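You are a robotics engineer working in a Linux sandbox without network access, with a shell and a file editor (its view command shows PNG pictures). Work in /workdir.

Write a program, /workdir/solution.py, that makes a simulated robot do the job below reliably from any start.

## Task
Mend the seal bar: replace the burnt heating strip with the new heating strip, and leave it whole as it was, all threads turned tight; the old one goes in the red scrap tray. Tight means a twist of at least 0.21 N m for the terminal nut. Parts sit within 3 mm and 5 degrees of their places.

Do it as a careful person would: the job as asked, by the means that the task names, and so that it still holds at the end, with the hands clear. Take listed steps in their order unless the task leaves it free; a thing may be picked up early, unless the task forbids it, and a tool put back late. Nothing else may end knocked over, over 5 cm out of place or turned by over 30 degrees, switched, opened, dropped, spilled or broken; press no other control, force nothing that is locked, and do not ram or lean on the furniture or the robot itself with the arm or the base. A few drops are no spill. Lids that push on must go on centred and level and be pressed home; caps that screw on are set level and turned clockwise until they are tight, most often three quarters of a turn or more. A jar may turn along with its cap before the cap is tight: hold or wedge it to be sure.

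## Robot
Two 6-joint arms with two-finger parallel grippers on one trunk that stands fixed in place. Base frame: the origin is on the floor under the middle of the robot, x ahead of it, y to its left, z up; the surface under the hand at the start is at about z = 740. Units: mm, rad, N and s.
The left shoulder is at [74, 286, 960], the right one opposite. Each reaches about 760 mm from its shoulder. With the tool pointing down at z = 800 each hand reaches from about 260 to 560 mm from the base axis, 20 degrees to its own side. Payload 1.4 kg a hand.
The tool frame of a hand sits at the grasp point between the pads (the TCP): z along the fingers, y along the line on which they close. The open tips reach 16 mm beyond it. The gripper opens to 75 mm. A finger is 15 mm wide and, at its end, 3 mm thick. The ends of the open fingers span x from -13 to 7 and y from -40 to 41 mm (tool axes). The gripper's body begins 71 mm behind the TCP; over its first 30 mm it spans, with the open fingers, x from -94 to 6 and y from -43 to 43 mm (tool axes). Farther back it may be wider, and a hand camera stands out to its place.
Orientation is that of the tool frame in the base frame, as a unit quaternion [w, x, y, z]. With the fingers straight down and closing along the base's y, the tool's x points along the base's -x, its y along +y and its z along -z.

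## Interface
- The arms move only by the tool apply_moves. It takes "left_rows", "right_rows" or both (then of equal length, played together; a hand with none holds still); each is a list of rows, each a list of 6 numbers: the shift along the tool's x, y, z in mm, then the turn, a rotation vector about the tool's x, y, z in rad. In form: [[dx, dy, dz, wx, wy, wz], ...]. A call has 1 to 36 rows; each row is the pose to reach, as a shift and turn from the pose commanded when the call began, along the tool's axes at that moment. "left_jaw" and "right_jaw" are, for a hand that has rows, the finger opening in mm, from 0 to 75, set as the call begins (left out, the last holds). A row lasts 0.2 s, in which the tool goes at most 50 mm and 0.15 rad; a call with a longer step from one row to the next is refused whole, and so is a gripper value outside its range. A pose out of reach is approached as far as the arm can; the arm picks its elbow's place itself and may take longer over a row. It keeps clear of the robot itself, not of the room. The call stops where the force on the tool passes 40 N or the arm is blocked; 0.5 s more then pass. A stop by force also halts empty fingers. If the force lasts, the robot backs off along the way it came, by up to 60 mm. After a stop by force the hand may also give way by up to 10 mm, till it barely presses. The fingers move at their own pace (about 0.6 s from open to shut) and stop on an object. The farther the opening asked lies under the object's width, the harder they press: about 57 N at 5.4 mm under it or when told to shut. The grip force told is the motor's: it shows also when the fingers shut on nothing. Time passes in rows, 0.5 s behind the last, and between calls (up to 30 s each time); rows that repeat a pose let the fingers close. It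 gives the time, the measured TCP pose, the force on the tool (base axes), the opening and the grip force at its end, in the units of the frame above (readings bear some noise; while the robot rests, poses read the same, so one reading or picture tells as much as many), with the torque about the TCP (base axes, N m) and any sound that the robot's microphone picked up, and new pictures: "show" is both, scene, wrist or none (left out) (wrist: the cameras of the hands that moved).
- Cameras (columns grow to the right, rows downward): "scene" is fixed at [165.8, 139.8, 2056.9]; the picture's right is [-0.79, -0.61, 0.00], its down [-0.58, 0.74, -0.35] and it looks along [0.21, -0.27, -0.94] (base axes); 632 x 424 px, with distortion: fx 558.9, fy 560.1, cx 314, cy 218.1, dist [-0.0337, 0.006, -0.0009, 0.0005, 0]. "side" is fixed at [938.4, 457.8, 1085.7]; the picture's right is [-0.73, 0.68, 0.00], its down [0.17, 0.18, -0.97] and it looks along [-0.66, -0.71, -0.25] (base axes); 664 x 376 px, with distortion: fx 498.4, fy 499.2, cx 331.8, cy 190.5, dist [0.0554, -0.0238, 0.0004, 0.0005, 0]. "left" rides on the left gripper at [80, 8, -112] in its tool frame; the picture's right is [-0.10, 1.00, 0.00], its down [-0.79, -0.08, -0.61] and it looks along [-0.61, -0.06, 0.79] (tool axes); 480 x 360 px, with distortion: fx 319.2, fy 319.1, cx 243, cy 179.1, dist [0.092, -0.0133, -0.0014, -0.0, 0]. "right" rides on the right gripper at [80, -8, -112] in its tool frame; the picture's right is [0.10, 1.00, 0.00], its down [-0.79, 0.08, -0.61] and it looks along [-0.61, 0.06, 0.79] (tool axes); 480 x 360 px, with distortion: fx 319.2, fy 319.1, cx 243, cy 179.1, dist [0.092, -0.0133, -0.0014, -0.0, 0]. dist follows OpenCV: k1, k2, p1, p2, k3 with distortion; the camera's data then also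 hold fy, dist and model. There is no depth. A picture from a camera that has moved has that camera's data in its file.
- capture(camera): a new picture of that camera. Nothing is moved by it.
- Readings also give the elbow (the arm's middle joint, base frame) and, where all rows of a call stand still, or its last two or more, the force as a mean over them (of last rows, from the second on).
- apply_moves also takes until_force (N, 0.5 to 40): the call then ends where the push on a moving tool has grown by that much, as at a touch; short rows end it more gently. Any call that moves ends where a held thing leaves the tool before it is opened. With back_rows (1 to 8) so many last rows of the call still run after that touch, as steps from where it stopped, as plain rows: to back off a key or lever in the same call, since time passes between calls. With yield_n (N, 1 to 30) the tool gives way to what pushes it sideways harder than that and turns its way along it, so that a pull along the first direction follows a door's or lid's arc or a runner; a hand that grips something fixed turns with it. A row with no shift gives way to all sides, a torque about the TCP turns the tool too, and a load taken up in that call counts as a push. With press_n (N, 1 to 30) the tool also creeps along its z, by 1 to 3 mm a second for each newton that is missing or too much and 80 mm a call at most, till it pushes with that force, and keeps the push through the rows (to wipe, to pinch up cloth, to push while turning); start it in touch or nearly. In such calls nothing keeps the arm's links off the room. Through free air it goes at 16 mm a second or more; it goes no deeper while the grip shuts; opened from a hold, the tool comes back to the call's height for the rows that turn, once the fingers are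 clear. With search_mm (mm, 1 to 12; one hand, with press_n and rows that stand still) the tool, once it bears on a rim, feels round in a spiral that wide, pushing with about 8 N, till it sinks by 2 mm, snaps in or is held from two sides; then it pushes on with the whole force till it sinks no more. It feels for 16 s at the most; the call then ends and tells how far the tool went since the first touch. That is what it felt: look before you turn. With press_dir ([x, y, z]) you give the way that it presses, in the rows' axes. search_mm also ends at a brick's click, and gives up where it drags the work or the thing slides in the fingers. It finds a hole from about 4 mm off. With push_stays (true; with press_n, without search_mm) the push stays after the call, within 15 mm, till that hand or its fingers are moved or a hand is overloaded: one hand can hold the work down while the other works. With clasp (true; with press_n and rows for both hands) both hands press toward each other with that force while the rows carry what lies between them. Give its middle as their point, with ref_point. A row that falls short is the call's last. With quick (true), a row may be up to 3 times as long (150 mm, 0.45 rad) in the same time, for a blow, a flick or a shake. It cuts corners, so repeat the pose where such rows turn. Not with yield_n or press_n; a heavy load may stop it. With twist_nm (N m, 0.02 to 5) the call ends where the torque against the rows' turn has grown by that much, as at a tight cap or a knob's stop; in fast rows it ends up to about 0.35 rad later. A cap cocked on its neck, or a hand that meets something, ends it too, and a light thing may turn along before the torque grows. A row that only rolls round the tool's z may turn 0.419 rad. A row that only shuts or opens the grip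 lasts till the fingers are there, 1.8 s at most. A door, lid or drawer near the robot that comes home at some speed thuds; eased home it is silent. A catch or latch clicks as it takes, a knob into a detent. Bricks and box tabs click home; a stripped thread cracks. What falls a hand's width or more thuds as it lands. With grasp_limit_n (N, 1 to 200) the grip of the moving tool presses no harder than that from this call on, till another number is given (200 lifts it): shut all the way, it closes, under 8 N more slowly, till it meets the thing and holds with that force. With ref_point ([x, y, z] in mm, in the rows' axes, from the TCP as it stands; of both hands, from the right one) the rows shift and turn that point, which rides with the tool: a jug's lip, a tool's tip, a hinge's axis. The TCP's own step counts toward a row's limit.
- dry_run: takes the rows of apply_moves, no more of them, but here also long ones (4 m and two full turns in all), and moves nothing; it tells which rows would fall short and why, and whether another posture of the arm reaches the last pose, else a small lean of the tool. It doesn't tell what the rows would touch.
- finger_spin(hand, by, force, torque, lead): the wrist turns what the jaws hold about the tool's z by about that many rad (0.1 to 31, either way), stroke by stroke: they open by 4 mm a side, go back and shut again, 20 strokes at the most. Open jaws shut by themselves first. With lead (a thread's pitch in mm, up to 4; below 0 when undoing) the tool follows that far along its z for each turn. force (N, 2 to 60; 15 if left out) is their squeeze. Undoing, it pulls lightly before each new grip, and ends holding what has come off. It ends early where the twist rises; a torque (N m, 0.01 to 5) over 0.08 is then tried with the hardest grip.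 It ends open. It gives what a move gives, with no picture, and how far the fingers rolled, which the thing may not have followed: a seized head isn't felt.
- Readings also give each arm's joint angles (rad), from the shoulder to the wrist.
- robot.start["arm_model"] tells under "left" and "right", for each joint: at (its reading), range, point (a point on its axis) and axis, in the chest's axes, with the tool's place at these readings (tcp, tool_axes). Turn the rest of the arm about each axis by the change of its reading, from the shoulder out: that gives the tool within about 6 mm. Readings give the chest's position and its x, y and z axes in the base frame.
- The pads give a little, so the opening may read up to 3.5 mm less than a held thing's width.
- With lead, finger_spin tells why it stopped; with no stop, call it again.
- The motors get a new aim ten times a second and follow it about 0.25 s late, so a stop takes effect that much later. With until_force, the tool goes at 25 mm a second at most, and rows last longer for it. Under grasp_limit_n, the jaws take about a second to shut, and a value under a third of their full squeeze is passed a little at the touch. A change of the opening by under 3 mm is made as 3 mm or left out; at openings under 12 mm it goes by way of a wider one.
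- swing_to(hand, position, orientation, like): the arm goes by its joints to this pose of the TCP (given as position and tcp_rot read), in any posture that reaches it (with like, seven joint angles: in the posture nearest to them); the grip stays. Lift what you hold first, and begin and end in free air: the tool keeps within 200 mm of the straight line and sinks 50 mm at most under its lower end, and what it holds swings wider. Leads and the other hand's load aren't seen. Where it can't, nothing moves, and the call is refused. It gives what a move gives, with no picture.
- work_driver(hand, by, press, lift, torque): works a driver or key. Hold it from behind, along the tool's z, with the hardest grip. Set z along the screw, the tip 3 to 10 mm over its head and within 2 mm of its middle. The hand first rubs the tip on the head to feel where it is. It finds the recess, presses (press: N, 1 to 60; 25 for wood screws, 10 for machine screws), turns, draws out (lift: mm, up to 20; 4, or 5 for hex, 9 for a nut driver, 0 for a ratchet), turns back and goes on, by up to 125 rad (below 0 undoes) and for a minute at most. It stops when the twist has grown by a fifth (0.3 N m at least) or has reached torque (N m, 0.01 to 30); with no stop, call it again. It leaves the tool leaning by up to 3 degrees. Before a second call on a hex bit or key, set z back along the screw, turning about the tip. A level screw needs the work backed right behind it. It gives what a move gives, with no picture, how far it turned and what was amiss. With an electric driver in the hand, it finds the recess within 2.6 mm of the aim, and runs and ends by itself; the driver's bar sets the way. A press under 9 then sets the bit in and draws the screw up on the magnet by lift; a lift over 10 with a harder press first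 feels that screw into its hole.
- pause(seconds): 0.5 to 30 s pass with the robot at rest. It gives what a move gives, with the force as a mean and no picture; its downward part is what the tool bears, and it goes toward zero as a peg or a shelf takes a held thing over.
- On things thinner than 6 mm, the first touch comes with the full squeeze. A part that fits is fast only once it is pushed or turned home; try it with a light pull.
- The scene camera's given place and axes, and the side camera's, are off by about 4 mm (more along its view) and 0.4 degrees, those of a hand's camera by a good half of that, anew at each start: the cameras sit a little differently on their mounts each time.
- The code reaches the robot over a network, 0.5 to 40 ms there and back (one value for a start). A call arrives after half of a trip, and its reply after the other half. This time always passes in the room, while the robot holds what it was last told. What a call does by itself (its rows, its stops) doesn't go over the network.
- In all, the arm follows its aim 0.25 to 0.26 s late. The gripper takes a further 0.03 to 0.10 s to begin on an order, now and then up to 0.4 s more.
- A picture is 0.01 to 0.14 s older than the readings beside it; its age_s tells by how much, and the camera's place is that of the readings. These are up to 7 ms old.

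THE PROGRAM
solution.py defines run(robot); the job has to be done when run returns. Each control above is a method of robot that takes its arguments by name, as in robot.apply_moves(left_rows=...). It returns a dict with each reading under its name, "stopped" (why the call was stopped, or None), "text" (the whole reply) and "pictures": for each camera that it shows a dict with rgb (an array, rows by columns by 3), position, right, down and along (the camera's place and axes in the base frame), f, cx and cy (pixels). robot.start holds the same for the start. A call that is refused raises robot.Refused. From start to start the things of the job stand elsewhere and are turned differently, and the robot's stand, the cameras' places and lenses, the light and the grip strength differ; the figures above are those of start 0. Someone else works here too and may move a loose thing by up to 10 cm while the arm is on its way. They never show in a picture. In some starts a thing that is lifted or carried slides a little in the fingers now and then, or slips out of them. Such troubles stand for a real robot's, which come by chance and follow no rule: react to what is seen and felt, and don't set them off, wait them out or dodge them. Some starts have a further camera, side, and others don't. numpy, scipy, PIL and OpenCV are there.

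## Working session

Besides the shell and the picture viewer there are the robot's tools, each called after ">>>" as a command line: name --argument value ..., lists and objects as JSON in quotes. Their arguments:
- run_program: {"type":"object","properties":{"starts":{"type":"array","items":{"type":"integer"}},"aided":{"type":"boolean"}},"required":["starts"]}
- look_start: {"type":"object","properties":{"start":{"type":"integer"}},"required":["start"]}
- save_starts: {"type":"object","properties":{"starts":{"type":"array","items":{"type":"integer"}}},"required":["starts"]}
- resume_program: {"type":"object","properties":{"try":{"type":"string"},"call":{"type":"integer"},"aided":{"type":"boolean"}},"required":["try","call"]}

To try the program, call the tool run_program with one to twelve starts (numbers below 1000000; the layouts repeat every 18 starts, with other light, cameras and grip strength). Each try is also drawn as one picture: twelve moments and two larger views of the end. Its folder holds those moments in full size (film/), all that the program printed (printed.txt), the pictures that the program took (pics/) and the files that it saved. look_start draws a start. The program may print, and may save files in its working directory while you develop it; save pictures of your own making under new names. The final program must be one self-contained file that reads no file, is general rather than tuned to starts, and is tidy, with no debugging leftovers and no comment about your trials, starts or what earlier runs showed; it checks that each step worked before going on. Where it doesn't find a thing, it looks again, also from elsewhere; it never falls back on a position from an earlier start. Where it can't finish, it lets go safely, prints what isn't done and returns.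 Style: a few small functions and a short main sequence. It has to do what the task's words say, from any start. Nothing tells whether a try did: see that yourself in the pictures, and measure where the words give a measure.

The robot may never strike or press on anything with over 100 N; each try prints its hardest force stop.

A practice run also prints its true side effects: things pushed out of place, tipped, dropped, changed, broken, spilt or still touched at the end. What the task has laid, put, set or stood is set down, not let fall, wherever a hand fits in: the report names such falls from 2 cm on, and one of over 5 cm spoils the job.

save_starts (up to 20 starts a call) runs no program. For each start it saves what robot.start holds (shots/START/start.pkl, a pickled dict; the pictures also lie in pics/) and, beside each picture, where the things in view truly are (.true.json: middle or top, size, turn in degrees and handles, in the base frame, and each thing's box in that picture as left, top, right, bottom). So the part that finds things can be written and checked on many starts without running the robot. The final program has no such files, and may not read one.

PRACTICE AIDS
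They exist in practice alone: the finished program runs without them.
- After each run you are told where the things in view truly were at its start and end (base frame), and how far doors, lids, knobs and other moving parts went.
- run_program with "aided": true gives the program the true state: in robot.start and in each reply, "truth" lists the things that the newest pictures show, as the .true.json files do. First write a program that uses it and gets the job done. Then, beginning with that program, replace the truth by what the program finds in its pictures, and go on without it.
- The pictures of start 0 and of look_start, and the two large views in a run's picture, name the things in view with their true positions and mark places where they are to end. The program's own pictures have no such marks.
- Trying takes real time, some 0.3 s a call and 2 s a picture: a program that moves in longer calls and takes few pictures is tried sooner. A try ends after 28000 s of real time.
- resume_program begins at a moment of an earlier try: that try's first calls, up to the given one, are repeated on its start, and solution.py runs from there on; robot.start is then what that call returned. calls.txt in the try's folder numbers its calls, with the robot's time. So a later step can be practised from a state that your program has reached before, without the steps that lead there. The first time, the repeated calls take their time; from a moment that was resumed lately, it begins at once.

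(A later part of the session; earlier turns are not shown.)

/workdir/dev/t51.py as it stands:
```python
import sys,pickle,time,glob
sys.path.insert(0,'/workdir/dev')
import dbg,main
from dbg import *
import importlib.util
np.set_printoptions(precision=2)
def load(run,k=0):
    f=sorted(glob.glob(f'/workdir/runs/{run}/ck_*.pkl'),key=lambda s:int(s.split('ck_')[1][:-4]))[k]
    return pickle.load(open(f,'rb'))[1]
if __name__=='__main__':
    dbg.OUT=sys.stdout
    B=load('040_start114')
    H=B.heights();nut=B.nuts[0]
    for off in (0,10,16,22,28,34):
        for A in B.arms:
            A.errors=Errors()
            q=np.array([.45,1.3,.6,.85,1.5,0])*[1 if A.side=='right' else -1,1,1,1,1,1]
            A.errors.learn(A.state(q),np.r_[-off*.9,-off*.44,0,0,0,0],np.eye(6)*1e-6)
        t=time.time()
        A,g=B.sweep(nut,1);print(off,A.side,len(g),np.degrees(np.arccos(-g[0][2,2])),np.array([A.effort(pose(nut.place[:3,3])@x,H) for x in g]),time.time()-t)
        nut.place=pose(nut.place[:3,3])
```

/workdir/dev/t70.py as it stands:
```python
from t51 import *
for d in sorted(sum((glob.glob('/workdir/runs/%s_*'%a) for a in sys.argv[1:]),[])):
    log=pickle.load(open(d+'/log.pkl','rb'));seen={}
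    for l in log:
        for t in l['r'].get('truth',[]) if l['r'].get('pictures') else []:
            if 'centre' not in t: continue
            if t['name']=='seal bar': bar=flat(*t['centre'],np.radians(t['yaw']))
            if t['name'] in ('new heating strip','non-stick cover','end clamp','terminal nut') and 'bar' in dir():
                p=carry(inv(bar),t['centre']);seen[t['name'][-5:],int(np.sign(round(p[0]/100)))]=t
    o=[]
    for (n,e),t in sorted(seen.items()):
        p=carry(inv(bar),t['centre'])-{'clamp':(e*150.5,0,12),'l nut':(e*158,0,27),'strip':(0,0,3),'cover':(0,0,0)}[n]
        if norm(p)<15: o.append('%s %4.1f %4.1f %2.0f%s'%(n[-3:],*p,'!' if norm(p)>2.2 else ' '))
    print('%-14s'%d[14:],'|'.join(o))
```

>>> run_program --starts '[81000,81001,81002,81003,81005,81006,81008,81010,81012,81013,81014,81015]' --aided true

```text
start 81000: the program ran to its end; ended at 1243 s after 465 calls; force stops 0; side effects: none; picture: runs/081_start81000/film.png
truly, at the start (base frame, mm): new heating strip middle [526.0, -239.0, 756.0], turned -132.0 degrees; non-stick cover middle [439.0, -206.0, 775.0], turned -135.0 degrees; end clamp middle [546.0, -99.0, 787.0], turned -135.0 degrees; end clamp middle [333.0, -312.0, 787.0], turned 45.0 degrees; terminal nut middle [551.0, -94.0, 802.0], turned -135.0 degrees; terminal nut middle [327.0, -318.0, 802.0], turned -135.0 degrees; burnt heating strip middle [439.0, -206.0, 778.0], turned -135.0 degrees; scrap top [377.0, -72.0, 744.0], turned -139.0 degrees; red scrap tray middle [377.0, -72.0, 752.0], turned -139.0 degrees; seal bar middle [439.0, -206.0, 775.0], turned -135.0 degrees; strip rest middle [544.0, -256.0, 747.0], turned -132.0 degrees; leaflet middle [582.0, -495.0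, 873.0], turned -142.0 degrees; figure six type block middle [81.0, -503.0, 761.0], turned -135.0 degrees; dash type block middle [35.0, -456.0, 761.0], turned -135.0 degrees; figure eight type block middle [128.0, -549.0, 761.0], turned -135.0 degrees
truly, at the end (base frame, mm): new heating strip middle [439.0, -206.0, 778.0], turned -135.0 degrees; non-stick cover middle [440.0, -205.0, 775.0], turned -135.0 degrees; end clamp middle [546.0, -99.0, 787.0], turned -137.0 degrees; end clamp middle [333.0, -313.0, 787.0], turned 45.0 degrees; terminal nut middle [551.0, -94.0, 802.0], turned 174.0 degrees; terminal nut middle [328.0, -318.0, 802.0], turned 167.0 degrees; burnt heating strip middle [378.0, -74.0, 746.0], turned -139.0 degrees; scrap top [378.0, -72.0, 744.0], turned -139.0 degrees; figure six type block middle [81.0, -503.0, 761.0], turned -135.0 degrees; dash type block middle [35.0, -456.0, 761.0], turned -135.0 degrees; slash type block middle [46.0, -538.0, 761.0], turned -135.0 degrees; figure eight type block middle [128.0, -549.0, 761.0], turned -135.0 degrees; slash type block middle [-1.0, -491.0, 761.0], turned -135.0 degrees; figure two type block middle [93.0, -585.0, 761.0], turned -135.0 degrees; type tray middle [87.0, -544.0, 746.0], turned -135.0 degrees; figure seven type block middle [175.0, -596.0, 761.0], turned -135.0 degrees
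the cover has slid under its clamps

start 81001: the program ran to its end; ended at 1365 s after 510 calls; force stops 0; side effects: none; picture: runs/081_start81001/film.png
truly, at the start (base frame, mm): new heating strip middle [451.0, -179.0, 756.0], turned -130.0 degrees; non-stick cover middle [439.0, -64.0, 775.0], turned -135.0 degrees; end clamp middle [546.0, 42.0, 787.0], turned -135.0 degrees; end clamp middle [333.0, -171.0, 787.0], turned 45.0 degrees; terminal nut middle [551.0, 47.0, 802.0], turned -135.0 degrees; terminal nut middle [327.0, -176.0, 802.0], turned -135.0 degrees; burnt heating strip middle [439.0, -64.0, 778.0], turned -135.0 degrees; scrap top [342.0, 28.0, 744.0], turned -135.0 degrees; red scrap tray middle [342.0, 28.0, 752.0], turned -135.0 degrees; seal bar middle [439.0, -64.0, 775.0], turned -135.0 degrees; strip rest middle [470.0, -195.0, 747.0], turned -130.0 degrees; figure eight type block middle [128.0, -408.0, 761.0], turned -135.0 degrees; figure seven type block middle [175.0, -455.0, 761.0], turned -135.0 degrees; leaflet middle [641.0, -307.0, 873.0], turned -131.0 degrees; type tray middle [87.0, -402.0, 746.0], turned -135.0 degrees; figure four type block middle [139.0, -490.0, 761.0], turned -135.0 degrees
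truly, at the end (base frame, mm): new heating strip middle [440.0, -64.0, 778.0], turned -135.0 degrees; non-stick cover middle [440.0, -65.0, 775.0], turned -135.0 degrees; end clamp middle [547.0, 42.0, 787.0], turned -135.0 degrees; end clamp middle [333.0, -171.0, 787.0], turned 45.0 degrees; terminal nut middle [551.0, 47.0, 802.0], turned 157.0 degrees; terminal nut middle [327.0, -176.0, 802.0], turned 180.0 degrees; burnt heating strip middle [341.0, 31.0, 746.0], turned -137.0 degrees; scrap top [338.0, 31.0, 744.0], turned -137.0 degrees; figure four type block middle [139.0, -490.0, 761.0], turned -135.0 degrees; figure eight type block middle [128.0, -408.0, 761.0], turned -135.0 degrees; figure seven type block middle [175.0, -455.0, 761.0], turned -135.0 degrees; type tray middle [87.0, -402.0, 746.0], turned -135.0 degrees; type holder middle [-98.0, -588.0, 761.0], turned -135.0 degrees; clamp frame middle [4.0, -690.0, 750.0], turned -135.0 degrees; red scrap tray middle [338.0, 31.0, 752.0], turned -137.0 degrees; leaflet middle [145.0, -831.0, 873.0], turned -135.0 degrees
the clamp has turned under the nut

start 81002: the program ran to its end; ended at 1265 s after 461 calls; force stops 0; side effects: none; picture: runs/081_start81002/film.png
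truly, at the start (base frame, mm): new heating strip middle [434.0, -194.0, 756.0], turned -136.0 degrees; non-stick cover middle [368.0, -135.0, 775.0], turned -135.0 degrees; end clamp middle [475.0, -29.0, 787.0], turned -135.0 degrees; end clamp middle [262.0, -242.0, 787.0], turned 45.0 degrees; terminal nut middle [480.0, -23.0, 802.0], turned -135.0 degrees; terminal nut middle [257.0, -247.0, 802.0], turned -135.0 degrees; scrap top [300.0, -38.0, 744.0], turned -140.0 degrees; seal bar middle [368.0, -135.0, 775.0], turned -135.0 degrees; strip rest middle [452.0, -212.0, 747.0], turned -136.0 degrees; leaflet middle [638.0, -306.0, 873.0], turned -145.0 degrees; red scrap tray middle [300.0, -38.0, 752.0], turned -140.0 degrees; figure seven type block middle [104.0, -525.0, 761.0], turned -135.0 degrees; type tray middle [16.0, -473.0, 746.0], turned -135.0 degrees
truly, at the end (base frame, mm): new heating strip middle [368.0, -136.0, 778.0], turned -135.0 degrees; non-stick cover middle [369.0, -137.0, 775.0], turned -135.0 degrees; end clamp middle [475.0, -29.0, 787.0], turned -136.0 degrees; end clamp middle [262.0, -242.0, 787.0], turned 44.0 degrees; terminal nut middle [480.0, -24.0, 802.0], turned 172.0 degrees; terminal nut middle [256.0, -247.0, 802.0], turned 174.0 degrees; burnt heating strip middle [301.0, -44.0, 746.0], turned -141.0 degrees; scrap top [303.0, -42.0, 744.0], turned -140.0 degrees; figure eight type block middle [57.0, -479.0, 761.0], turned -135.0 degrees; figure seven type block middle [104.0, -525.0, 761.0], turned -135.0 degrees; figure two type block middle [22.0, -514.0, 761.0], turned -135.0 degrees; figure four type block middle [68.0, -561.0, 761.0], turned -135.0 degrees; type tray middle [16.0, -473.0, 746.0],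 turned -135.0 degrees; frame nut middle [-155.0, -460.0, 748.0], turned 45.0 degrees; type holder middle [-169.0, -658.0, 761.0], turned -135.0 degrees; clamp frame middle [-67.0, -761.0, 750.0], turned -135.0 degrees

start 81003: the program ran to its end; ended at 1348 s after 509 calls; force stops 0; side effects: none; picture: runs/081_start81003/film.png
truly, at the start (base frame, mm): new heating strip middle [423.0, -275.0, 756.0], turned -139.0 degrees; non-stick cover middle [368.0, -206.0, 775.0], turned -135.0 degrees; end clamp middle [475.0, -99.0, 787.0], turned -135.0 degrees; end clamp middle [262.0, -312.0, 787.0], turned 45.0 degrees; terminal nut middle [480.0, -94.0, 802.0], turned -135.0 degrees; terminal nut middle [257.0, -318.0, 802.0], turned -135.0 degrees; scrap top [294.0, -117.0, 744.0], turned -142.0 degrees; seal bar middle [368.0, -206.0, 775.0], turned -135.0 degrees; strip rest middle [440.0, -294.0, 747.0], turned -139.0 degrees; leaflet middle [584.0, -421.0, 873.0], turned -137.0 degrees; red scrap tray middle [294.0, -117.0, 752.0], turned -142.0 degrees; figure seven type block middle [104.0, -596.0, 761.0], turned -135.0 degrees; figure eight type block middle [57.0, -549.0, 761.0], turned -135.0 degrees; figure six type block middle [10.0, -503.0, 761.0], turned -135.0 degrees; type tray middle [16.0, -544.0, 746.0], turned -135.0 degrees
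truly, at the end (base frame, mm): new heating strip middle [369.0, -205.0, 778.0], turned -135.0 degrees; non-stick cover middle [369.0, -207.0, 775.0], turned -135.0 degrees; end clamp middle [476.0, -99.0, 787.0], turned -135.0 degrees; end clamp middle [262.0, -312.0, 787.0], turned 47.0 degrees; terminal nut middle [481.0, -94.0, 802.0], turned 132.0 degrees; terminal nut middle [257.0, -317.0, 802.0], turned 155.0 degrees; burnt heating strip middle [301.0, -115.0, 746.0], turned -143.0 degrees; scrap top [293.0, -116.0, 744.0], turned -142.0 degrees; figure six type block middle [10.0, -503.0, 761.0], turned -135.0 degrees; figure eight type block middle [57.0, -549.0, 761.0], turned -135.0 degrees; dash type block middle [-36.0, -456.0, 761.0], turned -135.0 degrees; slash type block middle [-25.0, -538.0, 761.0], turned -135.0 degrees; figure two type block middle [22.0, -585.0, 761.0], turned -135.0 degrees; figure seven type block middle [104.0, -596.0, 761.0], turned -135.0 degrees; type tray middle [16.0, -544.0, 746.0], turned -135.0 degrees; slash type block middle [-72.0, -491.0, 761.0], turned -135.0 degrees
the clamp has turned under the nut
the cover has slid under its clamps

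start 81005: the program ran to its end; ended at 1417 s after 529 calls; force stops 0; side effects: none; picture: runs/081_start81005/film.png
truly, at the start (base frame, mm): new heating strip middle [436.0, 104.0, 756.0], turned -92.0 degrees; non-stick cover middle [356.0, 115.0, 775.0], turned -90.0 degrees; end clamp middle [356.0, 265.0, 787.0], turned -90.0 degrees; end clamp middle [356.0, -35.0, 787.0], turned 90.0 degrees; terminal nut middle [356.0, 273.0, 802.0], turned -90.0 degrees; terminal nut middle [356.0, -43.0, 802.0], turned -90.0 degrees; scrap top [238.0, -4.0, 744.0], turned -79.0 degrees; slash type block middle [313.0, -398.0, 761.0], turned -90.0 degrees; figure six type block middle [313.0, -348.0, 761.0], turned -90.0 degrees; slash type block middle [247.0, -398.0, 761.0], turned -90.0 degrees; dash type block middle [247.0, -348.0, 761.0], turned -90.0 degrees; figure two type block middle [379.0, -398.0, 761.0], turned -90.0 degrees; figure eight type block middle [379.0, -348.0, 761.0], turned -90.0 degrees; type tray middle [346.0, -373.0, 746.0], turned -90.0 degrees; figure four type block middle [445.0, -398.0, 761.0], turned -90.0 degrees; figure seven type block middle [445.0, -348.0, 761.0], turned -90.0 degrees
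truly, at the end (base frame, mm): new heating strip middle [357.0, 115.0, 778.0], turned -90.0 degrees; non-stick cover middle [357.0, 114.0, 775.0], turned -90.0 degrees; end clamp middle [356.0, 266.0, 787.0], turned -90.0 degrees; end clamp middle [357.0, -37.0, 787.0], turned 87.0 degrees; terminal nut middle [357.0, 273.0, 802.0], turned -153.0 degrees; terminal nut middle [356.0, -43.0, 802.0], turned -155.0 degrees; burnt heating strip middle [237.0, -7.0, 746.0], turned -79.0 degrees; scrap top [240.0, -4.0, 744.0], turned -79.0 degrees; frame nut middle [216.0, -485.0, 748.0], turned 90.0 degrees; slash type block middle [247.0, -398.0, 761.0], turned -90.0 degrees; dash type block middle [247.0, -348.0, 761.0], turned -90.0 degrees; seal bar middle [356.0, 115.0, 775.0], turned -90.0 degrees; slash type block middle [313.0, -398.0, 761.0], turned -90.0 degrees; figure six type block middle [313.0, -348.0, 761.0], turned -90.0 degrees; strip rest middle [461.0, 104.0, 747.0], turned -92.0 degrees; type tray middle [346.0, -373.0, 746.0], turned -90.0 degrees
the clamp has turned under the nut

start 81006: the program ran to its end; ended at 1344 s after 550 calls; force stops 0; side effects: none; picture: runs/081_start81006/film.png
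truly, at the start (base frame, mm): new heating strip middle [537.0, -245.0, 756.0], turned -132.0 degrees; non-stick cover middle [510.0, -135.0, 775.0], turned -135.0 degrees; end clamp middle [616.0, -29.0, 787.0], turned -135.0 degrees; end clamp middle [403.0, -242.0, 787.0], turned 45.0 degrees; terminal nut middle [622.0, -23.0, 802.0], turned -135.0 degrees; terminal nut middle [398.0, -247.0, 802.0], turned -135.0 degrees; scrap top [457.0, 7.0, 744.0], turned -137.0 degrees; seal bar middle [510.0, -135.0, 775.0], turned -135.0 degrees; red scrap tray middle [457.0, 7.0, 752.0], turned -137.0 degrees; strip rest middle [556.0, -261.0, 747.0], turned -132.0 degrees; figure six type block middle [152.0, -432.0, 761.0], turned -135.0 degrees; figure eight type block middle [199.0, -479.0, 761.0], turned -135.0 degrees; dash type block middle [105.0, -385.0, 761.0], turned -135.0 degrees; figure seven type block middle [245.0, -525.0, 761.0], turned -135.0 degrees; type tray middle [158.0, -473.0, 746.0], turned -135.0 degrees; slash type block middle [117.0, -467.0, 761.0], turned -135.0 degrees
truly, at the end (base frame, mm): new heating strip middle [509.0, -135.0, 778.0], turned -135.0 degrees; non-stick cover middle [509.0, -134.0, 775.0], turned -135.0 degrees; end clamp middle [616.0, -29.0, 787.0], turned -135.0 degrees; end clamp middle [402.0, -242.0, 787.0], turned 46.0 degrees; terminal nut middle [621.0, -24.0, 802.0], turned 67.0 degrees; terminal nut middle [397.0, -247.0, 802.0], turned 168.0 degrees; burnt heating strip middle [459.0, 5.0, 746.0], turned -136.0 degrees; scrap top [458.0, 7.0, 744.0], turned -137.0 degrees; slash type block middle [117.0, -467.0, 761.0], turned -135.0 degrees; figure two type block middle [163.0, -514.0, 761.0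], turned -135.0 degrees; figure six type block middle [152.0, -432.0, 761.0], turned -135.0 degrees; dash type block middle [105.0, -385.0, 761.0], turned -135.0 degrees; figure eight type block middle [199.0, -479.0, 761.0], turned -135.0 degrees; type tray middle [158.0, -473.0, 746.0], turned -135.0 degrees; figure four type block middle [210.0, -561.0, 761.0], turned -135.0 degrees; figure seven type block middle [245.0, -525.0, 761.0], turned -135.0 degrees
the nut has not come tight

start 81008: the program ran to its end; ended at 1427 s after 536 calls; force stops 0; side effects: none; picture: runs/081_start81008/film.png
truly, at the start (base frame, mm): new heating strip middle [470.0, -163.0, 756.0], turned -134.0 degrees; non-stick cover middle [439.0, -64.0, 775.0], turned -135.0 degrees; end clamp middle [546.0, 42.0, 787.0], turned -135.0 degrees; end clamp middle [333.0, -171.0, 787.0], turned 45.0 degrees; terminal nut middle [551.0, 47.0, 802.0], turned -135.0 degrees; terminal nut middle [327.0, -176.0, 802.0], turned -135.0 degrees; scrap top [409.0, 74.0, 744.0], turned -138.0 degrees; red scrap tray middle [409.0, 74.0, 752.0], turned -138.0 degrees; seal bar middle [439.0, -64.0, 775.0], turned -135.0 degrees; strip rest middle [488.0, -181.0, 747.0], turned -134.0 degrees; figure six type block middle [81.0, -361.0, 761.0], turned -135.0 degrees; figure eight type block middle [128.0, -408.0, 761.0], turned -135.0 degrees; type tray middle [87.0, -402.0, 746.0], turned -135.0 degrees; figure seven type block middle [175.0, -455.0, 761.0], turned -135.0 degrees
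truly, at the end (base frame, mm): new heating strip middle [440.0, -64.0, 778.0], turned -135.0 degrees; non-stick cover middle [439.0, -65.0, 775.0], turned -135.0 degrees; end clamp middle [547.0, 43.0, 787.0], turned -135.0 degrees; end clamp middle [332.0, -170.0, 787.0], turned 46.0 degrees; terminal nut middle [551.0, 48.0, 802.0], turned 134.0 degrees; terminal nut middle [327.0, -175.0, 802.0], turned 137.0 degrees; burnt heating strip middle [409.0, 76.0, 746.0], turned -138.0 degrees; scrap top [409.0, 74.0, 744.0], turned -138.0 degrees; figure four type block middle [139.0, -490.0, 761.0], turned -135.0 degrees; figure eight type block middle [128.0, -408.0, 761.0], turned -135.0 degrees; figure seven type block middle [175.0, -455.0, 761.0], turned -135.0 degrees; type tray middle [87.0, -402.0, 746.0], turned -135.0 degrees; figure six type block middle [81.0, -361.0, 761.0], turned -135.0 degrees; type holder middle [-98.0, -588.0, 761.0], turned -135.0 degrees; clamp frame middle [4.0, -690.0, 750.0], turned -135.0 degrees; red scrap tray middle [409.0, 74.0, 752.0], turned -138.0 degrees
the end clamp is not seen at its place
the clamp has turned under the nut

start 81010: the program ran to its end; ended at 1876 s after 636 calls; force stops 1, the hardest at 48 N; side effects: none; picture: runs/081_start81010/film.png
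truly, at the start (base frame, mm): new heating strip middle [484.0, 61.0, 756.0], turned -90.0 degrees; non-stick cover middle [406.0, -35.0, 775.0], turned -90.0 degrees; end clamp middle [406.0, 115.0, 787.0], turned -90.0 degrees; end clamp middle [406.0, -185.0, 787.0], turned 90.0 degrees; terminal nut middle [406.0, 123.0, 802.0], turned -90.0 degrees; terminal nut middle [406.0, -193.0, 802.0], turned -90.0 degrees; scrap top [296.0, -76.0, 744.0], turned -90.0 degrees; red scrap tray middle [296.0, -76.0, 752.0], turned -90.0 degrees; seal bar middle [406.0, -35.0, 775.0], turned -90.0 degrees; strip rest middle [509.0, 61.0, 747.0], turned -90.0 degrees; dash type block middle [297.0, -498.0, 761.0], turned -90.0 degrees; figure six type block middle [363.0, -498.0, 761.0], turned -90.0 degrees; figure eight type block middle [429.0, -498.0, 761.0], turned -90.0 degrees; leaflet middle [721.0, -132.0, 873.0], turned -95.0 degrees; type tray middle [396.0, -523.0, 746.0], turned -90.0 degrees
truly, at the end (base frame, mm): new heating strip middle [406.0, -34.0, 778.0], turned -90.0 degrees; non-stick cover middle [407.0, -34.0, 775.0], turned -90.0 degrees; end clamp middle [407.0, 117.0, 787.0], turned -90.0 degrees; end clamp middle [406.0, -186.0, 787.0], turned 91.0 degrees; terminal nut middle [407.0, 124.0, 802.0], turned -155.0 degrees; terminal nut middle [406.0, -192.0, 802.0], turned -171.0 degrees; burnt heating strip middle [299.0, -73.0, 746.0], turned -90.0 degrees; scrap top [296.0, -76.0, 744.0], turned -90.0 degrees; dash type block middle [297.0, -498.0, 761.0], turned -90.0 degrees; slash type block middle [297.0, -548.0, 761.0], turned -90.0 degrees; frame nut middle [266.0, -635.0, 748.0], turned 90.0 degrees; figure six type block middle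 [363.0, -498.0, 761.0], turned -90.0 degrees; slash type block middle [363.0, -548.0, 761.0], turned -90.0 degrees; type tray middle [396.0, -523.0, 746.0], turned -90.0 degrees; figure eight type block middle [429.0, -498.0, 761.0], turned -90.0 degrees; figure two type block middle [429.0, -548.0, 761.0], turned -90.0 degrees
stopped in row 12 (right hand): the held thing left the tool; the commanded pose is now the measured one
the fingers do not get down to the terminal nut
stopped in row 3 (right hand): the force on the tool passed its limit at 48 N (the readings are from after the stop); the commanded pose is now the measured one
the terminal nut is not seen at its place
the clamp has turned under the nut

start 81012: the program ran to its end; ended at 1284 s after 472 calls; force stops 0; side effects: none; picture: runs/081_start81012/film.png
truly, at the start (base frame, mm): new heating strip middle [603.0, 47.0, 756.0], turned -78.0 degrees; non-stick cover middle [506.0, -35.0, 775.0], turned -90.0 degrees; end clamp middle [506.0, 116.0, 787.0], turned -90.0 degrees; end clamp middle [506.0, -185.0, 787.0], turned 90.0 degrees; terminal nut middle [506.0, 123.0, 802.0], turned -90.0 degrees; terminal nut middle [506.0, -193.0, 802.0], turned -90.0 degrees; scrap top [370.0, -81.0, 744.0], turned -90.0 degrees; red scrap tray middle [370.0, -81.0, 752.0], turned -90.0 degrees; seal bar middle [506.0, -35.0, 775.0], turned -90.0 degrees; strip rest middle [628.0, 52.0, 747.0], turned -78.0 degrees
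truly, at the end (base frame, mm): new heating strip middle [506.0, -35.0, 778.0], turned -90.0 degrees; non-stick cover middle [506.0, -36.0, 775.0], turned -90.0 degrees; end clamp middle [506.0, 116.0, 787.0], turned -87.0 degrees; end clamp middle [506.0, -187.0, 787.0], turned 88.0 degrees; terminal nut middle [506.0, 123.0, 802.0], turned -160.0 degrees; terminal nut middle [506.0, -193.0, 802.0], turned -150.0 degrees; burnt heating strip middle [376.0, -74.0, 746.0], turned -90.0 degrees; scrap top [377.0, -81.0, 744.0], turned -90.0 degrees; dash type block middle [397.0, -498.0, 761.0], turned -90.0 degrees; slash type block middle [397.0, -548.0, 761.0], turned -90.0 degrees; frame nut middle [366.0, -635.0, 748.0], turned 90.0 degrees

start 81013: the program ran to its end; ended at 1259 s after 467 calls; force stops 0; side effects: none; picture: runs/081_start81013/film.png
truly, at the start (base frame, mm): new heating strip middle [494.0, -194.0, 756.0], turned -137.0 degrees; non-stick cover middle [439.0, -135.0, 775.0], turned -135.0 degrees; end clamp middle [546.0, -29.0, 787.0], turned -135.0 degrees; end clamp middle [333.0, -242.0, 787.0], turned 45.0 degrees; terminal nut middle [551.0, -23.0, 802.0], turned -135.0 degrees; terminal nut middle [327.0, -247.0, 802.0], turned -135.0 degrees; scrap top [316.0, -110.0, 744.0], turned -131.0 degrees; red scrap tray middle [316.0, -110.0, 752.0], turned -131.0 degrees; seal bar middle [439.0, -135.0, 775.0], turned -135.0 degrees; strip rest middle [511.0, -213.0, 747.0], turned -137.0 degrees; leaflet middle [601.0, -418.0, 873.0], turned -125.0 degrees; type tray middle [87.0, -473.0, 746.0], turned -135.0 degrees; figure two type block middle [93.0, -514.0, 761.0], turned -135.0 degrees
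truly, at the end (base frame, mm): new heating strip middle [440.0, -135.0, 778.0], turned -135.0 degrees; non-stick cover middle [440.0, -136.0, 775.0], turned -135.0 degrees; end clamp middle [546.0, -28.0, 787.0], turned -136.0 degrees; end clamp middle [333.0, -242.0, 787.0], turned 45.0 degrees; terminal nut middle [551.0, -24.0, 802.0], turned 102.0 degrees; terminal nut middle [328.0, -247.0, 802.0], turned -176.0 degrees; burnt heating strip middle [316.0, -112.0, 746.0], turned -131.0 degrees; scrap top [318.0, -112.0, 744.0], turned -130.0 degrees; figure two type block middle [93.0, -514.0, 761.0], turned -135.0 degrees; figure eight type block middle [128.0, -479.0, 761.0], turned -135.0 degrees; slash type block middle [46.0, -467.0, 761.0], turned -135.0 degrees; figure four type block middle [139.0, -561.0, 761.0], turned -135.0 degrees; figure seven type block middle [175.0, -525.0, 761.0], turned -135.0 degrees; type tray middle [87.0, -473.0, 746.0], turned -135.0 degrees; type holder middle [-98.0, -658.0, 761.0], turned -135.0 degrees; clamp frame middle [4.0, -761.0, 750.0], turned -135.0 degrees

start 81014: the program ran to its end; ended at 1242 s after 465 calls; force stops 0; side effects: none; picture: runs/081_start81014/film.png
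truly, at the start (base frame, mm): new heating strip middle [541.0, -97.0, 756.0], turned -142.0 degrees; non-stick cover middle [439.0, -64.0, 775.0], turned -135.0 degrees; end clamp middle [546.0, 42.0, 787.0], turned -135.0 degrees; end clamp middle [333.0, -171.0, 787.0], turned 45.0 degrees; terminal nut middle [551.0, 47.0, 802.0], turned -135.0 degrees; terminal nut middle [327.0, -176.0, 802.0], turned -135.0 degrees; scrap top [326.0, -19.0, 744.0], turned -140.0 degrees; seal bar middle [439.0, -64.0, 775.0], turned -135.0 degrees; red scrap tray middle [326.0, -19.0, 752.0], turned -140.0 degrees; strip rest middle [557.0, -117.0, 747.0], turned -142.0 degrees; leaflet middle [640.0, -315.0, 873.0], turned -131.0 degrees; figure eight type block middle [128.0, -408.0, 761.0], turned -135.0 degrees; figure seven type block middle [175.0, -455.0, 761.0], turned -135.0 degrees; type tray middle [87.0, -402.0, 746.0], turned -135.0 degrees; figure four type block middle [139.0, -490.0, 761.0], turned -135.0 degrees
truly, at the end (base frame, mm): new heating strip middle [440.0, -65.0, 778.0], turned -135.0 degrees; non-stick cover middle [441.0, -65.0, 775.0], turned -135.0 degrees; end clamp middle [547.0, 42.0, 787.0], turned -133.0 degrees; end clamp middle [332.0, -171.0, 787.0], turned 44.0 degrees; terminal nut middle [551.0, 47.0, 802.0], turned 160.0 degrees; terminal nut middle [327.0, -176.0, 802.0], turned 143.0 degrees; burnt heating strip middle [326.0, -22.0, 746.0], turned -140.0 degrees; scrap top [327.0, -21.0, 744.0], turned -140.0 degrees; figure four type block middle [139.0, -490.0, 761.0], turned -135.0 degrees; figure two type block middle [93.0, -443.0, 761.0], turned -135.0 degrees; figure seven type block middle [175.0, -455.0, 761.0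], turned -135.0 degrees; figure eight type block middle [128.0, -408.0, 761.0], turned -135.0 degrees; slash type block middle [46.0, -397.0, 761.0], turned -135.0 degrees; type tray middle [87.0, -402.0, 746.0], turned -135.0 degrees; figure six type block middle [81.0, -361.0, 761.0], turned -135.0 degrees; type holder middle [-98.0, -588.0, 761.0], turned -135.0 degrees

start 81015: the program ran to its end; ended at 1285 s after 491 calls; force stops 0; side effects: none; picture: runs/081_start81015/film.png
truly, at the start (base frame, mm): new heating strip middle [596.0, -240.0, 756.0], turned -127.0 degrees; non-stick cover middle [474.0, -171.0, 775.0], turned -135.0 degrees; end clamp middle [581.0, -64.0, 787.0], turned -135.0 degrees; end clamp middle [368.0, -277.0, 787.0], turned 45.0 degrees; terminal nut middle [586.0, -59.0, 802.0], turned -135.0 degrees; terminal nut middle [363.0, -282.0, 802.0], turned -135.0 degrees; burnt heating strip middle [474.0, -171.0, 778.0], turned -135.0 degrees; scrap top [456.0, -1.0, 744.0], turned -130.0 degrees; seal bar middle [474.0, -171.0, 775.0], turned -135.0 degrees; red scrap tray middle [456.0, -1.0, 752.0], turned -130.0 degrees; strip rest middle [616.0, -255.0, 747.0], turned -127.0 degrees; figure eight type block middle [163.0, -514.0, 761.0], turned -135.0 degrees; figure seven type block middle [210.0, -561.0, 761.0], turned -135.0 degrees; type tray middle [122.0, -508.0, 746.0], turned -135.0 degrees
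truly, at the end (base frame, mm): new heating strip middle [475.0, -170.0, 778.0], turned -135.0 degrees; non-stick cover middle [474.0, -170.0, 775.0], turned -135.0 degrees; end clamp middle [582.0, -64.0, 787.0], turned -135.0 degrees; end clamp middle [367.0, -277.0, 787.0], turned 45.0 degrees; terminal nut middle [587.0, -59.0, 802.0], turned 12.0 degrees; terminal nut middle [362.0, -282.0, 802.0], turned 156.0 degrees; burnt heating strip middle [457.0, -3.0, 746.0], turned -130.0 degrees; scrap top [456.0, -1.0, 744.0], turned -130.0 degrees; slash type block middle [81.0, -503.0, 761.0], turned -135.0 degrees; figure six type block middle [117.0, -467.0, 761.0], turned -135.0 degrees; figure two type block middle [128.0, -549.0, 761.0], turned -135.0 degrees; figure eight type block middle [163.0, -514.0, 761.0], turned -135.0 degrees; type tray middle [122.0, -508.0, 746.0], turned -135.0 degrees; figure four type block middle [175.0, -596.0, 761.0], turned -135.0 degrees; figure seven type block middle [210.0, -561.0, 761.0], turned -135.0 degrees; frame nut middle [-49.0, -496.0, 748.0], turned 45.0 degrees
```

```bash
cd /workdir && cp dev/main.py dev/main_081.py && python dev/t70.py 081 | cut -c1-220; for d in runs/081_*; do grep -h "SHIFT\|MISHAP\|Error" $d/dbg.txt | sed "s/^/${d:14} /"; done | cut -c1-150; python dev/t103.py 081 | cut -c1-100
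```

```text
081_start81000 amp -0.8  0.0  0 |amp  0.1  0.7  0 |ver -1.4 -0.0  0 |nut -0.4  0.0  0 |nut -0.3  0.7  0 |rip  0.0 -0.0  0 
081_start81001 amp -0.8  1.4  0 |amp  0.1  0.7  0 |ver  0.0  0.0  0 |ver  0.0  1.4  0 |nut  0.3  0.7  0 |nut  0.4 -0.0  0 |rip -0.7  0.7  0 
081_start81002 amp -0.1  0.7  0 |amp  0.1  0.7  0 |ver  0.7  2.1  0!|ver  0.0  0.0  0 |nut  0.3  0.7  0 |nut  0.4  0.0  0 |rip  0.7  0.7  0 
081_start81003 amp -0.8  0.0  0 |amp  0.1 -0.7  0 |ver  0.7  0.7  0 |ver  0.7 -0.7  0 |nut -0.4  0.0  0 |nut -0.3 -0.7  0 |rip -0.7 -0.7  0 
081_start81005 amp -0.5  0.0  0 |amp  1.5  1.0  0 |ver  0.0  0.0  0 |ver  1.0  1.0  0 |nut -0.0  1.0  0 |nut  0.0  0.0  0 |rip  0.0  1.0  0 
081_start81006 amp -0.1  0.7  0 |amp  0.8 -0.0  0 |ver -0.7 -0.7  0 |nut  0.3  0.7  0 |nut  0.4 -0.0  0 |rip  0.0  0.0  0 
081_start81008 amp -1.5  0.7  0 |amp  0.1 -0.7  0 |ver  0.7  0.7  0 |nut -0.4  0.0  0 |nut -0.3 -0.7  0 |rip -0.7  0.7  0 
081_start81010 amp -0.5  0.0  0 |amp  1.5 -1.0  0 |ver  0.0  0.0  0 |nut  0.0  0.0  0 |nut  0.0 -1.0  0 |rip -0.0 -1.0  0 
081_start81012 amp -0.5  0.0  0 |amp  1.5  0.0  0 |ver  1.0  0.0  0 |nut  0.0  0.0  0 |nut  0.0  0.0  0 |rip  0.0  0.0  0 
081_start81013 amp -0.8  0.0  0 |amp  0.1  0.7  0 |ver  0.0  1.4  0 |ver  0.0  0.0  0 |nut  0.3  0.7  0 |nut -0.3  0.7  0 |rip -0.7  0.7  0 
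081_start81014 amp -0.8  1.4  0 |amp  0.8  0.0  0 |ver  0.0  0.0  0 |ver -0.7  2.1  0!|nut  0.3  0.7  0 |nut  0.4 -0.0  0 |rip  0.0  1.4  0 
081_start81015 amp -0.1  0.7  0 |amp  1.5 -0.7  0 |ver  0.7 -0.7  0 |nut  0.3  0.7  0 |nut  1.1 -0.7  0 |rip  0.0 -0.0  0 
81000   SHIFT 448 -2.3 true [-2.1 -0.7  0. ] right cam [-169.3  199.1  178.9]
81000   MISHAP 460 the cover has slid under its clamps check_cover<persist
81000   SHIFT 464 1.2 true [1.4 0.  0. ] right cam [-168.2  195.9  177. ]
81001   MISHAP 465 the clamp has turned under the nut tighten<persist
81001   SHIFT 509 0.2 true [-0.  -1.4 -0. ] right cam [-135.   210.   178.1]
81002   SHIFT 460 -0.8 true [-0.7 -2.1  0. ] right cam [ 74.8 205.7 181.4]
81003   MISHAP 444 the clamp has turned under the nut tighten<persist
81003   SHIFT 490 2.3 true [ 2.1 -0.7 -0. ] right cam [113.1 215.2 182.1]
81003   MISHAP 504 the cover has slid under its clamps check_cover<persist
81003   SHIFT 508 -0.6 true [-0.7 -0.7  0. ] right cam [112.  213.4 179.5]
81005   MISHAP 483 the clamp has turned under the nut tighten<persist
81005   SHIFT 528 0.9 true [1. 1. 0.] left cam [  72.6 -176.9  202.1]
81006   MISHAP 450 the nut has not come tight tighten<persist
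81006   SHIFT 549 1.0 true [0.7 0.7 0. ] right cam [-203.4  187.6  176.7]
81008   MISHAP 307 the end clamp is not seen at its place pin<look<approach
81008   MISHAP 487 the clamp has turned under the nut tighten<persist
81008   SHIFT 535 -1.3 true [-0.7 -0.7  0. ] right cam [-136.3  206.6  177.9]
81010   MISHAP 331 stopped in row 12 (right hand): the held thing left the tool; the commanded pose is now the measured one move<rise<take
81010   MISHAP 350 the fingers do not get down to the terminal nut approach<take<tumble<retrieve<deliver
81010   MISHAP 361 the terminal nut is not seen at its place pin<examine<track_down<retrieve<deliver
81010   MISHAP 381 stopped in row 3 (right hand): the force on the tool passed its limit at 48 N (the readings are from after the stop); the commanded
81010   MISHAP 396 the terminal nut is not seen at its place pin<look<approach
81010   MISHAP 518 the clamp has turned under the nut tighten<persist
81010   SHIFT 635 -0.5 true [0. 0. 0.] left cam [-108.1 -212.8  180.4]
81012   MISHAP 195 neither arm can move the burnt strip plan<cost<deliver<scrap<persist
81012   MISHAP 215 neither arm can move the new strip plan<cost<deliver<refit<persist
81012   SHIFT 471 0.8 true [1. 0. 0.] left cam [ -90.9 -206.6  180.7]
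81013   SHIFT 466 0.4 true [ 0.  -1.4  0. ] right cam [-203.9  164.8  204.5]
81014   SHIFT 464 0.3 true [ 0.7 -2.1 -0. ] right cam [-142.9  202.6  177.7]
81015   SHIFT 490 0.0 true [-0.7  0.7  0. ] right cam [-191.   189.7  179.1]
081_start81001 S 14 485 dyaw 4 dist 17 jaw 0.0 rows 4 nut [802.0] cov [0. 0. 0.] []
081_start81003 S 11 318 dyaw -14 dist 310 jaw None rows 7 nut [808.0] cov [1. 2. 0.] []
081_start81003 S 14 464 dyaw 15 dist 17 jaw 0.0 rows 5 nut [802.0] cov [ 0. -1.  0.] []
081_start81008 S 14 476 dyaw -4 dist 29 jaw 0.0 rows 22 nut [802.0] cov [-1.  1.  0.] []
081_start81008 S 14 507 dyaw 6 dist 11 jaw 0.0 rows 4 nut [802.0] cov [0. 0. 0.] []
081_start81010 S 12 538 dyaw -6 dist 17 jaw 0.0 rows 4 nut [802.0] cov [-3.  0.  0.] []
```

```bash
cd /workdir && awk '/^STEP 11/,/^STEP 12/' runs/081_start81010/dbg.txt | cut -c1-230 | head -75
```

```text
STEP 11 put a nut back n=323 t=0
  plan 0.8s cost 0.1 right lean 0 grip [-1.2  0.  17.2] to [ 413.  -182.5  794. ] 30
  plan 0.4s cost 0.1 right lean 0 grip [-1.2  0.  17.2] to [ 413.  -182.5  794. ] 30
  look 326  | jig 0.71/0.73/0.78 arm(0.0 -0.2 0.1|-0.0 -0.1 -0.0) | seal bar 0.64 0.2 -0.4 0.0 -0.0° | terminal  0.65 -0.2 0.4 0.0 0.1°
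  look 328  | jig 0.77/0.68 arm(-0.1 -0.2 0.2|0.0 -0.0 -0.0) | seal bar 0.64 0.2 -0.5 -0.0 0.0° | terminal  0.65 -0.0 0.1 0.0 1.1°
    move 329 r (0.2 0.9 -0.1|0.1 -0.1 -0.0) F [-1.4 -0.7  1.8] M 0.01 jaw 42.3
    move 330 r  F [-0.3  0.6  1.5] M 0.00 jaw 26.8
  !! 331 stopped in row 12 (right hand): the held thing left the tool []
  MISHAP 331 stopped in row 12 (right hand): the held thing left the tool; the commanded pose is now the measured one move<rise<take
    move 331 r (1.0 0.4 -12.1|0.2 0.0 0.5) F [ 1.8  1.  -1.5] M -0.02 jaw 0.0
    move 332 r  F [0.1 0.4 0.1] M -0.01 jaw 14.0
  changes 335 terminal nut 0.78 [ 402. -223.] -15 | 0.45 [492. 236.] -15 | 0.40 [ 306. -211.] -15 | 0.37 [ 432. -214.] -15
  look 338  | jig 0.72/0.72/0.71 arm(0.8 0.2 0.2|0.0 -0.1 0.0) | seal bar 0.64 -0.1 0.1 0.0 0.0°
  pin 338  | terminal  0.57 0.1 -0.2 0.0 -0.3° [ 403.1 -229.3  755.7] yaw 164 z-axis [   0    0 -100]   {U48 T53 E54 D57} {U57 D62 T55 E62} [('terminal ', [414.0, 218.0, 748.0], -133.0, 0), ('terminal ', [394.0, -236.0, 750.0], -1
  look 341  | jig 0.70/0.71/0.69 arm(2.6 1.4 0.0|0.0 -0.1 0.3) | seal bar 0.63 -0.3 0.1 0.0 0.0°
  pin 341  | terminal  0.55 0.0 0.8 0.0 3.1° pitch -57.3 [ 404.6 -218.1  753.8] yaw -21 z-axis [-91  42   0]   {U45 T51 E57 D54} [('terminal ', [414.0, 218.0, 748.0], -133.0, 0), ('terminal ', [394.0, -236.0, 750.0], -160.0, 170),
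  tumble right lean 17 -> -30 to [ 394.1 -284.1  745.6] yaw 135 z-axis [-48  48  73]
  look 346  | jig 0.56/0.58/0.59 arm(-0.1 1.0 0.3|-0.0 -0.0 0.1) | seal bar 0.58 -0.3 -0.2 -0.0 0.1° | terminal  0.31 2.1 -7.9 0.0 2.3° pitch -57.3
  look 348  | jig 0.52/0.54/0.64 arm(0.7 1.8 1.0|0.1 -0.2 0.2) | seal bar 0.58 -0.4 -0.6 0.0 0.1° | terminal  0.40 -1.3 -0.5 0.0 -0.5° pitch -57.3
    move 349 r (-3.4 6.1 37.6|2.1 0.9 2.0) F [-9.8 -3.2 33.3] M 0.24 jaw 44.5
  MISHAP 350 the fingers do not get down to the terminal nut approach<take<tumble<retrieve<deliver
    move 351 r  F [-0.3  0.3 -1.2] M 0.00 jaw 55.1
  changes 353 terminal nut 0.82 [ 402. -223.] -15 | 0.47 [492. 233.] -15 | 0.41 [ 306. -214.] -15 | 0.38 [ 432. -214.] -15
  fingers 0.84 (0.2 0.0 -0.5|-0.0 0.0 -0.0)
  look 356  | jig 0.75/0.75/0.74 arm(7.6 11.9 -1.1|2.6 -0.8 -0.1) | seal bar 0.63 -1.0 -0.4 -0.0 0.0°
  look 358  | jig 0.61/0.62/0.73 arm(1.3 -0.2 -5.3|0.1 -0.7 0.0) | seal bar 0.58 -1.0 0.5 0.0 0.0°
  pin 358  | terminal  0.54 -0.2 0.1 0.0 0.1° pitch -57.3 [ 404.7 -216.8  753.8] yaw -24 z-axis [-93  36   0]   {U41 T53 E53 D52} {U57 E60 T53 D57} [('terminal ', [414.0, 218.0, 748.0], -133.0, 0), ('terminal ', [394.0, -236.0, 75
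  look 361  | jig 0.62/0.64/0.54 arm(-3.6 4.0 3.6|-0.1 -0.3 -0.2) | seal bar 0.66 0.6 0.0 -0.0 -0.1°
  MISHAP 361 the terminal nut is not seen at its place pin<examine<track_down<retrieve<deliver
  pin 361  | terminal  0.46 [ 406.4 -220.6  752.6] yaw -63 z-axis [-43  90  -4] astray  {U26 T36 E37 D21} {E57 U32 T41 D39} [('terminal ', [414.0, 218.0, 748.0], -133.0, 0), ('terminal ', [394.0, -236.0, 750.0], -160.0, 170), ('fr
  changes 365 terminal nut 0.83 [ 402. -223.] -15 | 0.40 [ 306. -214.] -15 | 0.40 [306. -88.] -15 | 0.40 [306. -58.] -15
  look 369  | jig 0.65/0.68/0.71 arm(-2.3 -1.0 -0.2|0.1 0.1 -0.3) | seal bar 0.60 -0.1 0.2 -0.0 0.1°
  pin 369  | terminal  0.56 0.2 -0.0 0.0 0.7° pitch -57.3 [ 399.1 -223.6  753.8] yaw -72 z-axis [-32  95   0]   {U54 T55 E57 D57} {U64 E61 T59 D60} [('terminal ', [414.0, 218.0, 748.0], -133.0, 0), ('terminal ', [394.0, -236.0, 75
  fingers 0.89 (-0.0 0.0 0.1|0.0 -0.0 -0.0)
  look 374  | jig 0.68/0.68/0.56 arm(6.2 2.7 -2.4|-2.2 -0.1 -0.7) | seal bar 0.70 -0.6 -0.1 -0.0 -0.6°
  look 376  | jig 0.54/0.54/0.60 arm(5.9 2.8 -5.5|1.0 0.4 0.1) | seal bar 0.67 -0.2 -0.6 -0.0 0.2°
  pin 376  | terminal  0.59 0.6 -0.4 -0.6 -0.2° pitch -11.5 [ 404.8 -226.4  755.6] yaw -51 z-axis [ -9  18 -98] astray  {U41 T39 E33 D51} {E41 D59 U58 T53} [('terminal ', [414.0, 218.0, 748.0], -133.0, 0), ('terminal ', [394.0, -2
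  tumble right lean 48 -> -30 to [ 454.5 -274.6  757.2] yaw -34 z-axis [-55 -80 -24]
  look 378  | jig 0.56/0.55/0.59 arm(0.2 -1.0 -0.8|0.5 0.4 0.1) | seal bar 0.52 -0.4 -0.7 0.0 0.0° | terminal  0.40 0.5 1.3 -0.1 -0.4° pitch -10.0
  look 380  | jig 0.57/0.58/0.65 arm(-1.9 -1.6 2.3|-0.5 -0.3 -0.3) | seal bar 0.68 -0.2 0.4 -0.0 0.2° | terminal  0.38 -1.2 -0.2 1.0 -0.5° pitch -9.5
  !! 381 stopped in row 3 (right hand): the force on the tool passed its limit at 48 N (the readings are from after the stop) []
  MISHAP 381 stopped in row 3 (right hand): the force on the tool passed its limit at 48 N (the readings are from after the stop); the commanded pose is now the measured one move<goto<approach
    move 381 r (-3.2 -1.1 16.8|2.0 -0.0 0.1) F [-0.5 -1.   1.6] M 0.01 jaw 45.0
    move 382 r  F [-0.9 -1.1  2.7] M 0.03 jaw 55.1
  changes 385 terminal nut 0.82 [ 402. -223.] -15 | 0.47 [492. 233.] -15 | 0.41 [ 306. -214.] -15 | 0.37 [ 432. -214.] -15
  look 388  | jig 0.64/0.66/0.67 arm(-1.3 -0.4 -0.1|-0.0 0.1 -0.2) | seal bar 0.66 -0.1 0.4 0.0 0.1°
  pin 388  | terminal  0.53 -0.1 -0.0 0.0 -0.6° pitch -57.3 [ 405.3 -217.4  753.8] yaw -22 z-axis [-93  37   0]   {U50 T52 E53 D53} {U61 E60 T55 D60} [('terminal ', [414.0, 218.0, 748.0], -133.0, 0), ('terminal ', [394.0, -236.0, 
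  look 391  | jig 0.70/0.69/0.69 arm(0.5 0.6 0.2|0.0 0.1 0.0) | seal bar 0.53 0.1 -0.2 0.0 0.1°
  pin 391  | terminal  0.54 0.0 0.9 0.0 1.0° pitch -57.3 [ 408.1 -216.7  757.8] yaw 39 z-axis [-47  88   0]   {U42 T52 E59 D46} {E57 U51 T54 D50} [('terminal ', [414.0, 218.0, 748.0], -133.0, 0), ('terminal ', [394.0, -236.0, 750.
  tumble right lean -30 -> -14 to [ 429.8 -275.9  757.6] yaw 23 z-axis [-89 -37 -27]
  MISHAP 396 the terminal nut is not seen at its place pin<look<approach
  look 396  | jig 0.68/0.68/0.80 arm(0.1 3.8 3.4|-0.2 -0.5 0.3) | seal bar 0.57 -0.1 0.0 -0.0 0.1° | terminal  0.11
    move 397 r  F [-1.4  1.   0.4] M 0.02 jaw 55.1
  changes 399 terminal nut 0.82 [ 402. -223.] -6 | 0.48 [492. 230.] -6 | 0.41 [ 306. -214.] -6 | 0.37 [ 432. -214.] -6
  look 402  | jig 0.57/0.57/0.64 arm(0.3 0.9 0.6|0.0 -0.1 0.2) | seal bar 0.55 -0.2 -0.7 -0.0 -0.0°
  pin 402  | terminal  0.58 0.2 -0.2 -0.2 -0.0° pitch -10.0 [ 405.3 -226.6  755.2] yaw -107 z-axis [ -8  21 -97] astray  {U44 T38 E36 D49} {U58 D58 T53 E40} [('terminal ', [414.0, 218.0, 748.0], -133.0, 0), ('terminal ', [394.0, -
  look 404  | jig 0.64/0.65/0.68 arm(-0.2 0.5 -0.5|0.2 -0.0 0.3) | seal bar 0.53 0.3 -0.2 -0.0 0.1°
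  pin 404  | terminal  0.49 0.0 -0.0 0.0 -0.8° [ 403.3 -223.6  755.7] yaw -48 z-axis [   0    0 -100]   {U47 T38 E42 D50} {D56 U58 T48 E42} [('terminal ', [414.0, 218.0, 748.0], -133.0, 0), ('terminal ', [394.0, -236.0, 750.0], -1
  tumble right lean -30 -> 48 to [ 510.  -228.6  756.8] yaw 160 z-axis [  0  98 -21]
  look 407  | jig 0.69/0.69/0.80 arm(-0.5 -0.5 -0.2|-0.1 -0.1 0.0) | seal bar 0.52 -0.1 -0.5 0.0 -0.0° | terminal  0.67 -2.2 -2.7 0.0 0.3°
  look 409  | jig 0.59/0.60/0.72 arm(1.2 -0.9 0.6|0.1 -0.4 -0.1) | seal bar 0.44 | terminal  0.68 -0.2 0.3 0.0 -1.9°
    move 410 r (-0.1 0.4 2.0|0.2 -0.4 0.2) F [-1.4 -2.3  4.3] M -0.02 jaw 44.8
    move 411 r  F [-1.  -0.2  2.8] M 0.00 jaw 26.5
    move 412 r (0.9 0.2 -1.8|-0.2 -0.2 -0.4) F [ 0.   0.4 -3.1] M -0.03 jaw 26.3
  look 413  | jig 0.64/0.63/0.77 arm(-0.0 -0.7 -0.3|-0.1 0.0 -0.1) | seal bar 0.59 0.1 -0.2 0.0 -0.1° | load 0.50/0.56(0.3 0.1 -0.2|0.0 0.0 -0.0)
    move 414 r (1.0 -3.3 -2.9|-0.9 0.0 -0.5) F [-6.4  1.9  0. ] M -0.03 jaw 26.3
  look 416  | jig 0.59/0.61/0.68 arm(-1.7 0.4 -0.3|-0.3 0.2 0.0) | seal bar 0.58 -0.1 -0.0 0.0 0.0° | load 0.57/0.57(-0.1 0.2 0.2|0.0 0.0 0.0)
    move 418 r (-1.6 -0.8 3.5|-0.1 0.2 -0.2) F [-3.  -0.6  3.8] M 0.03 jaw 26.3
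  look 423  | jig 0.46/0.53/0.67 arm(-1.0 1.2 0.2|-0.0 0.1 0.1) | seal bar 0.50 0.2 -0.2 0.0 0.0°
  pin 423  | terminal  0.41 -0.2 0.1 -0.0 -0.0° [ 504.5 -209.2  755.7] yaw -20 z-axis [   0    0 -100]   {U23 T36 E39 D43} [('terminal ', [414.0, 218.0, 748.0], -133.0, 0), ('terminal ', [500.0, -221.0, 748.0], 33.0, 180)]
  look 426  | jig 0.49/0.50/0.63 arm(-1.0 1.7 0.2|0.1 -0.0 0.1) | seal bar 0.61 -0.5 -0.6 0.0 0.3°
  pin 426  | terminal  0.59 0.6 0.1 0.0 -0.5° [ 508.9 -209.3  755.7] yaw 59 z-axis [   0    0 -100]   {U49 T34 E47 D56} [('terminal ', [414.0, 218.0, 748.0], -133.0, 0), ('terminal ', [500.0, -221.0, 748.0], 33.0, 180)]
  tumble right lean 48 -> -30 to [ 510.  -243.   756.8] yaw 20 z-axis [  0 -98 -21]
    move 428 r (-0.2 -1.7 2.4|0.0 -0.7 -0.4) F [-5.6  1.3 -0.4] M -0.03 jaw 44.3
  look 429  | jig 0.59/0.58/0.63 arm(0.6 -1.1 0.2|-0.2 -0.2 -0.0) | seal bar 0.50 0.1 -0.3 -0.0 0.0° | terminal  0.39 -2.0 -0.8 0.0 -0.0°
```

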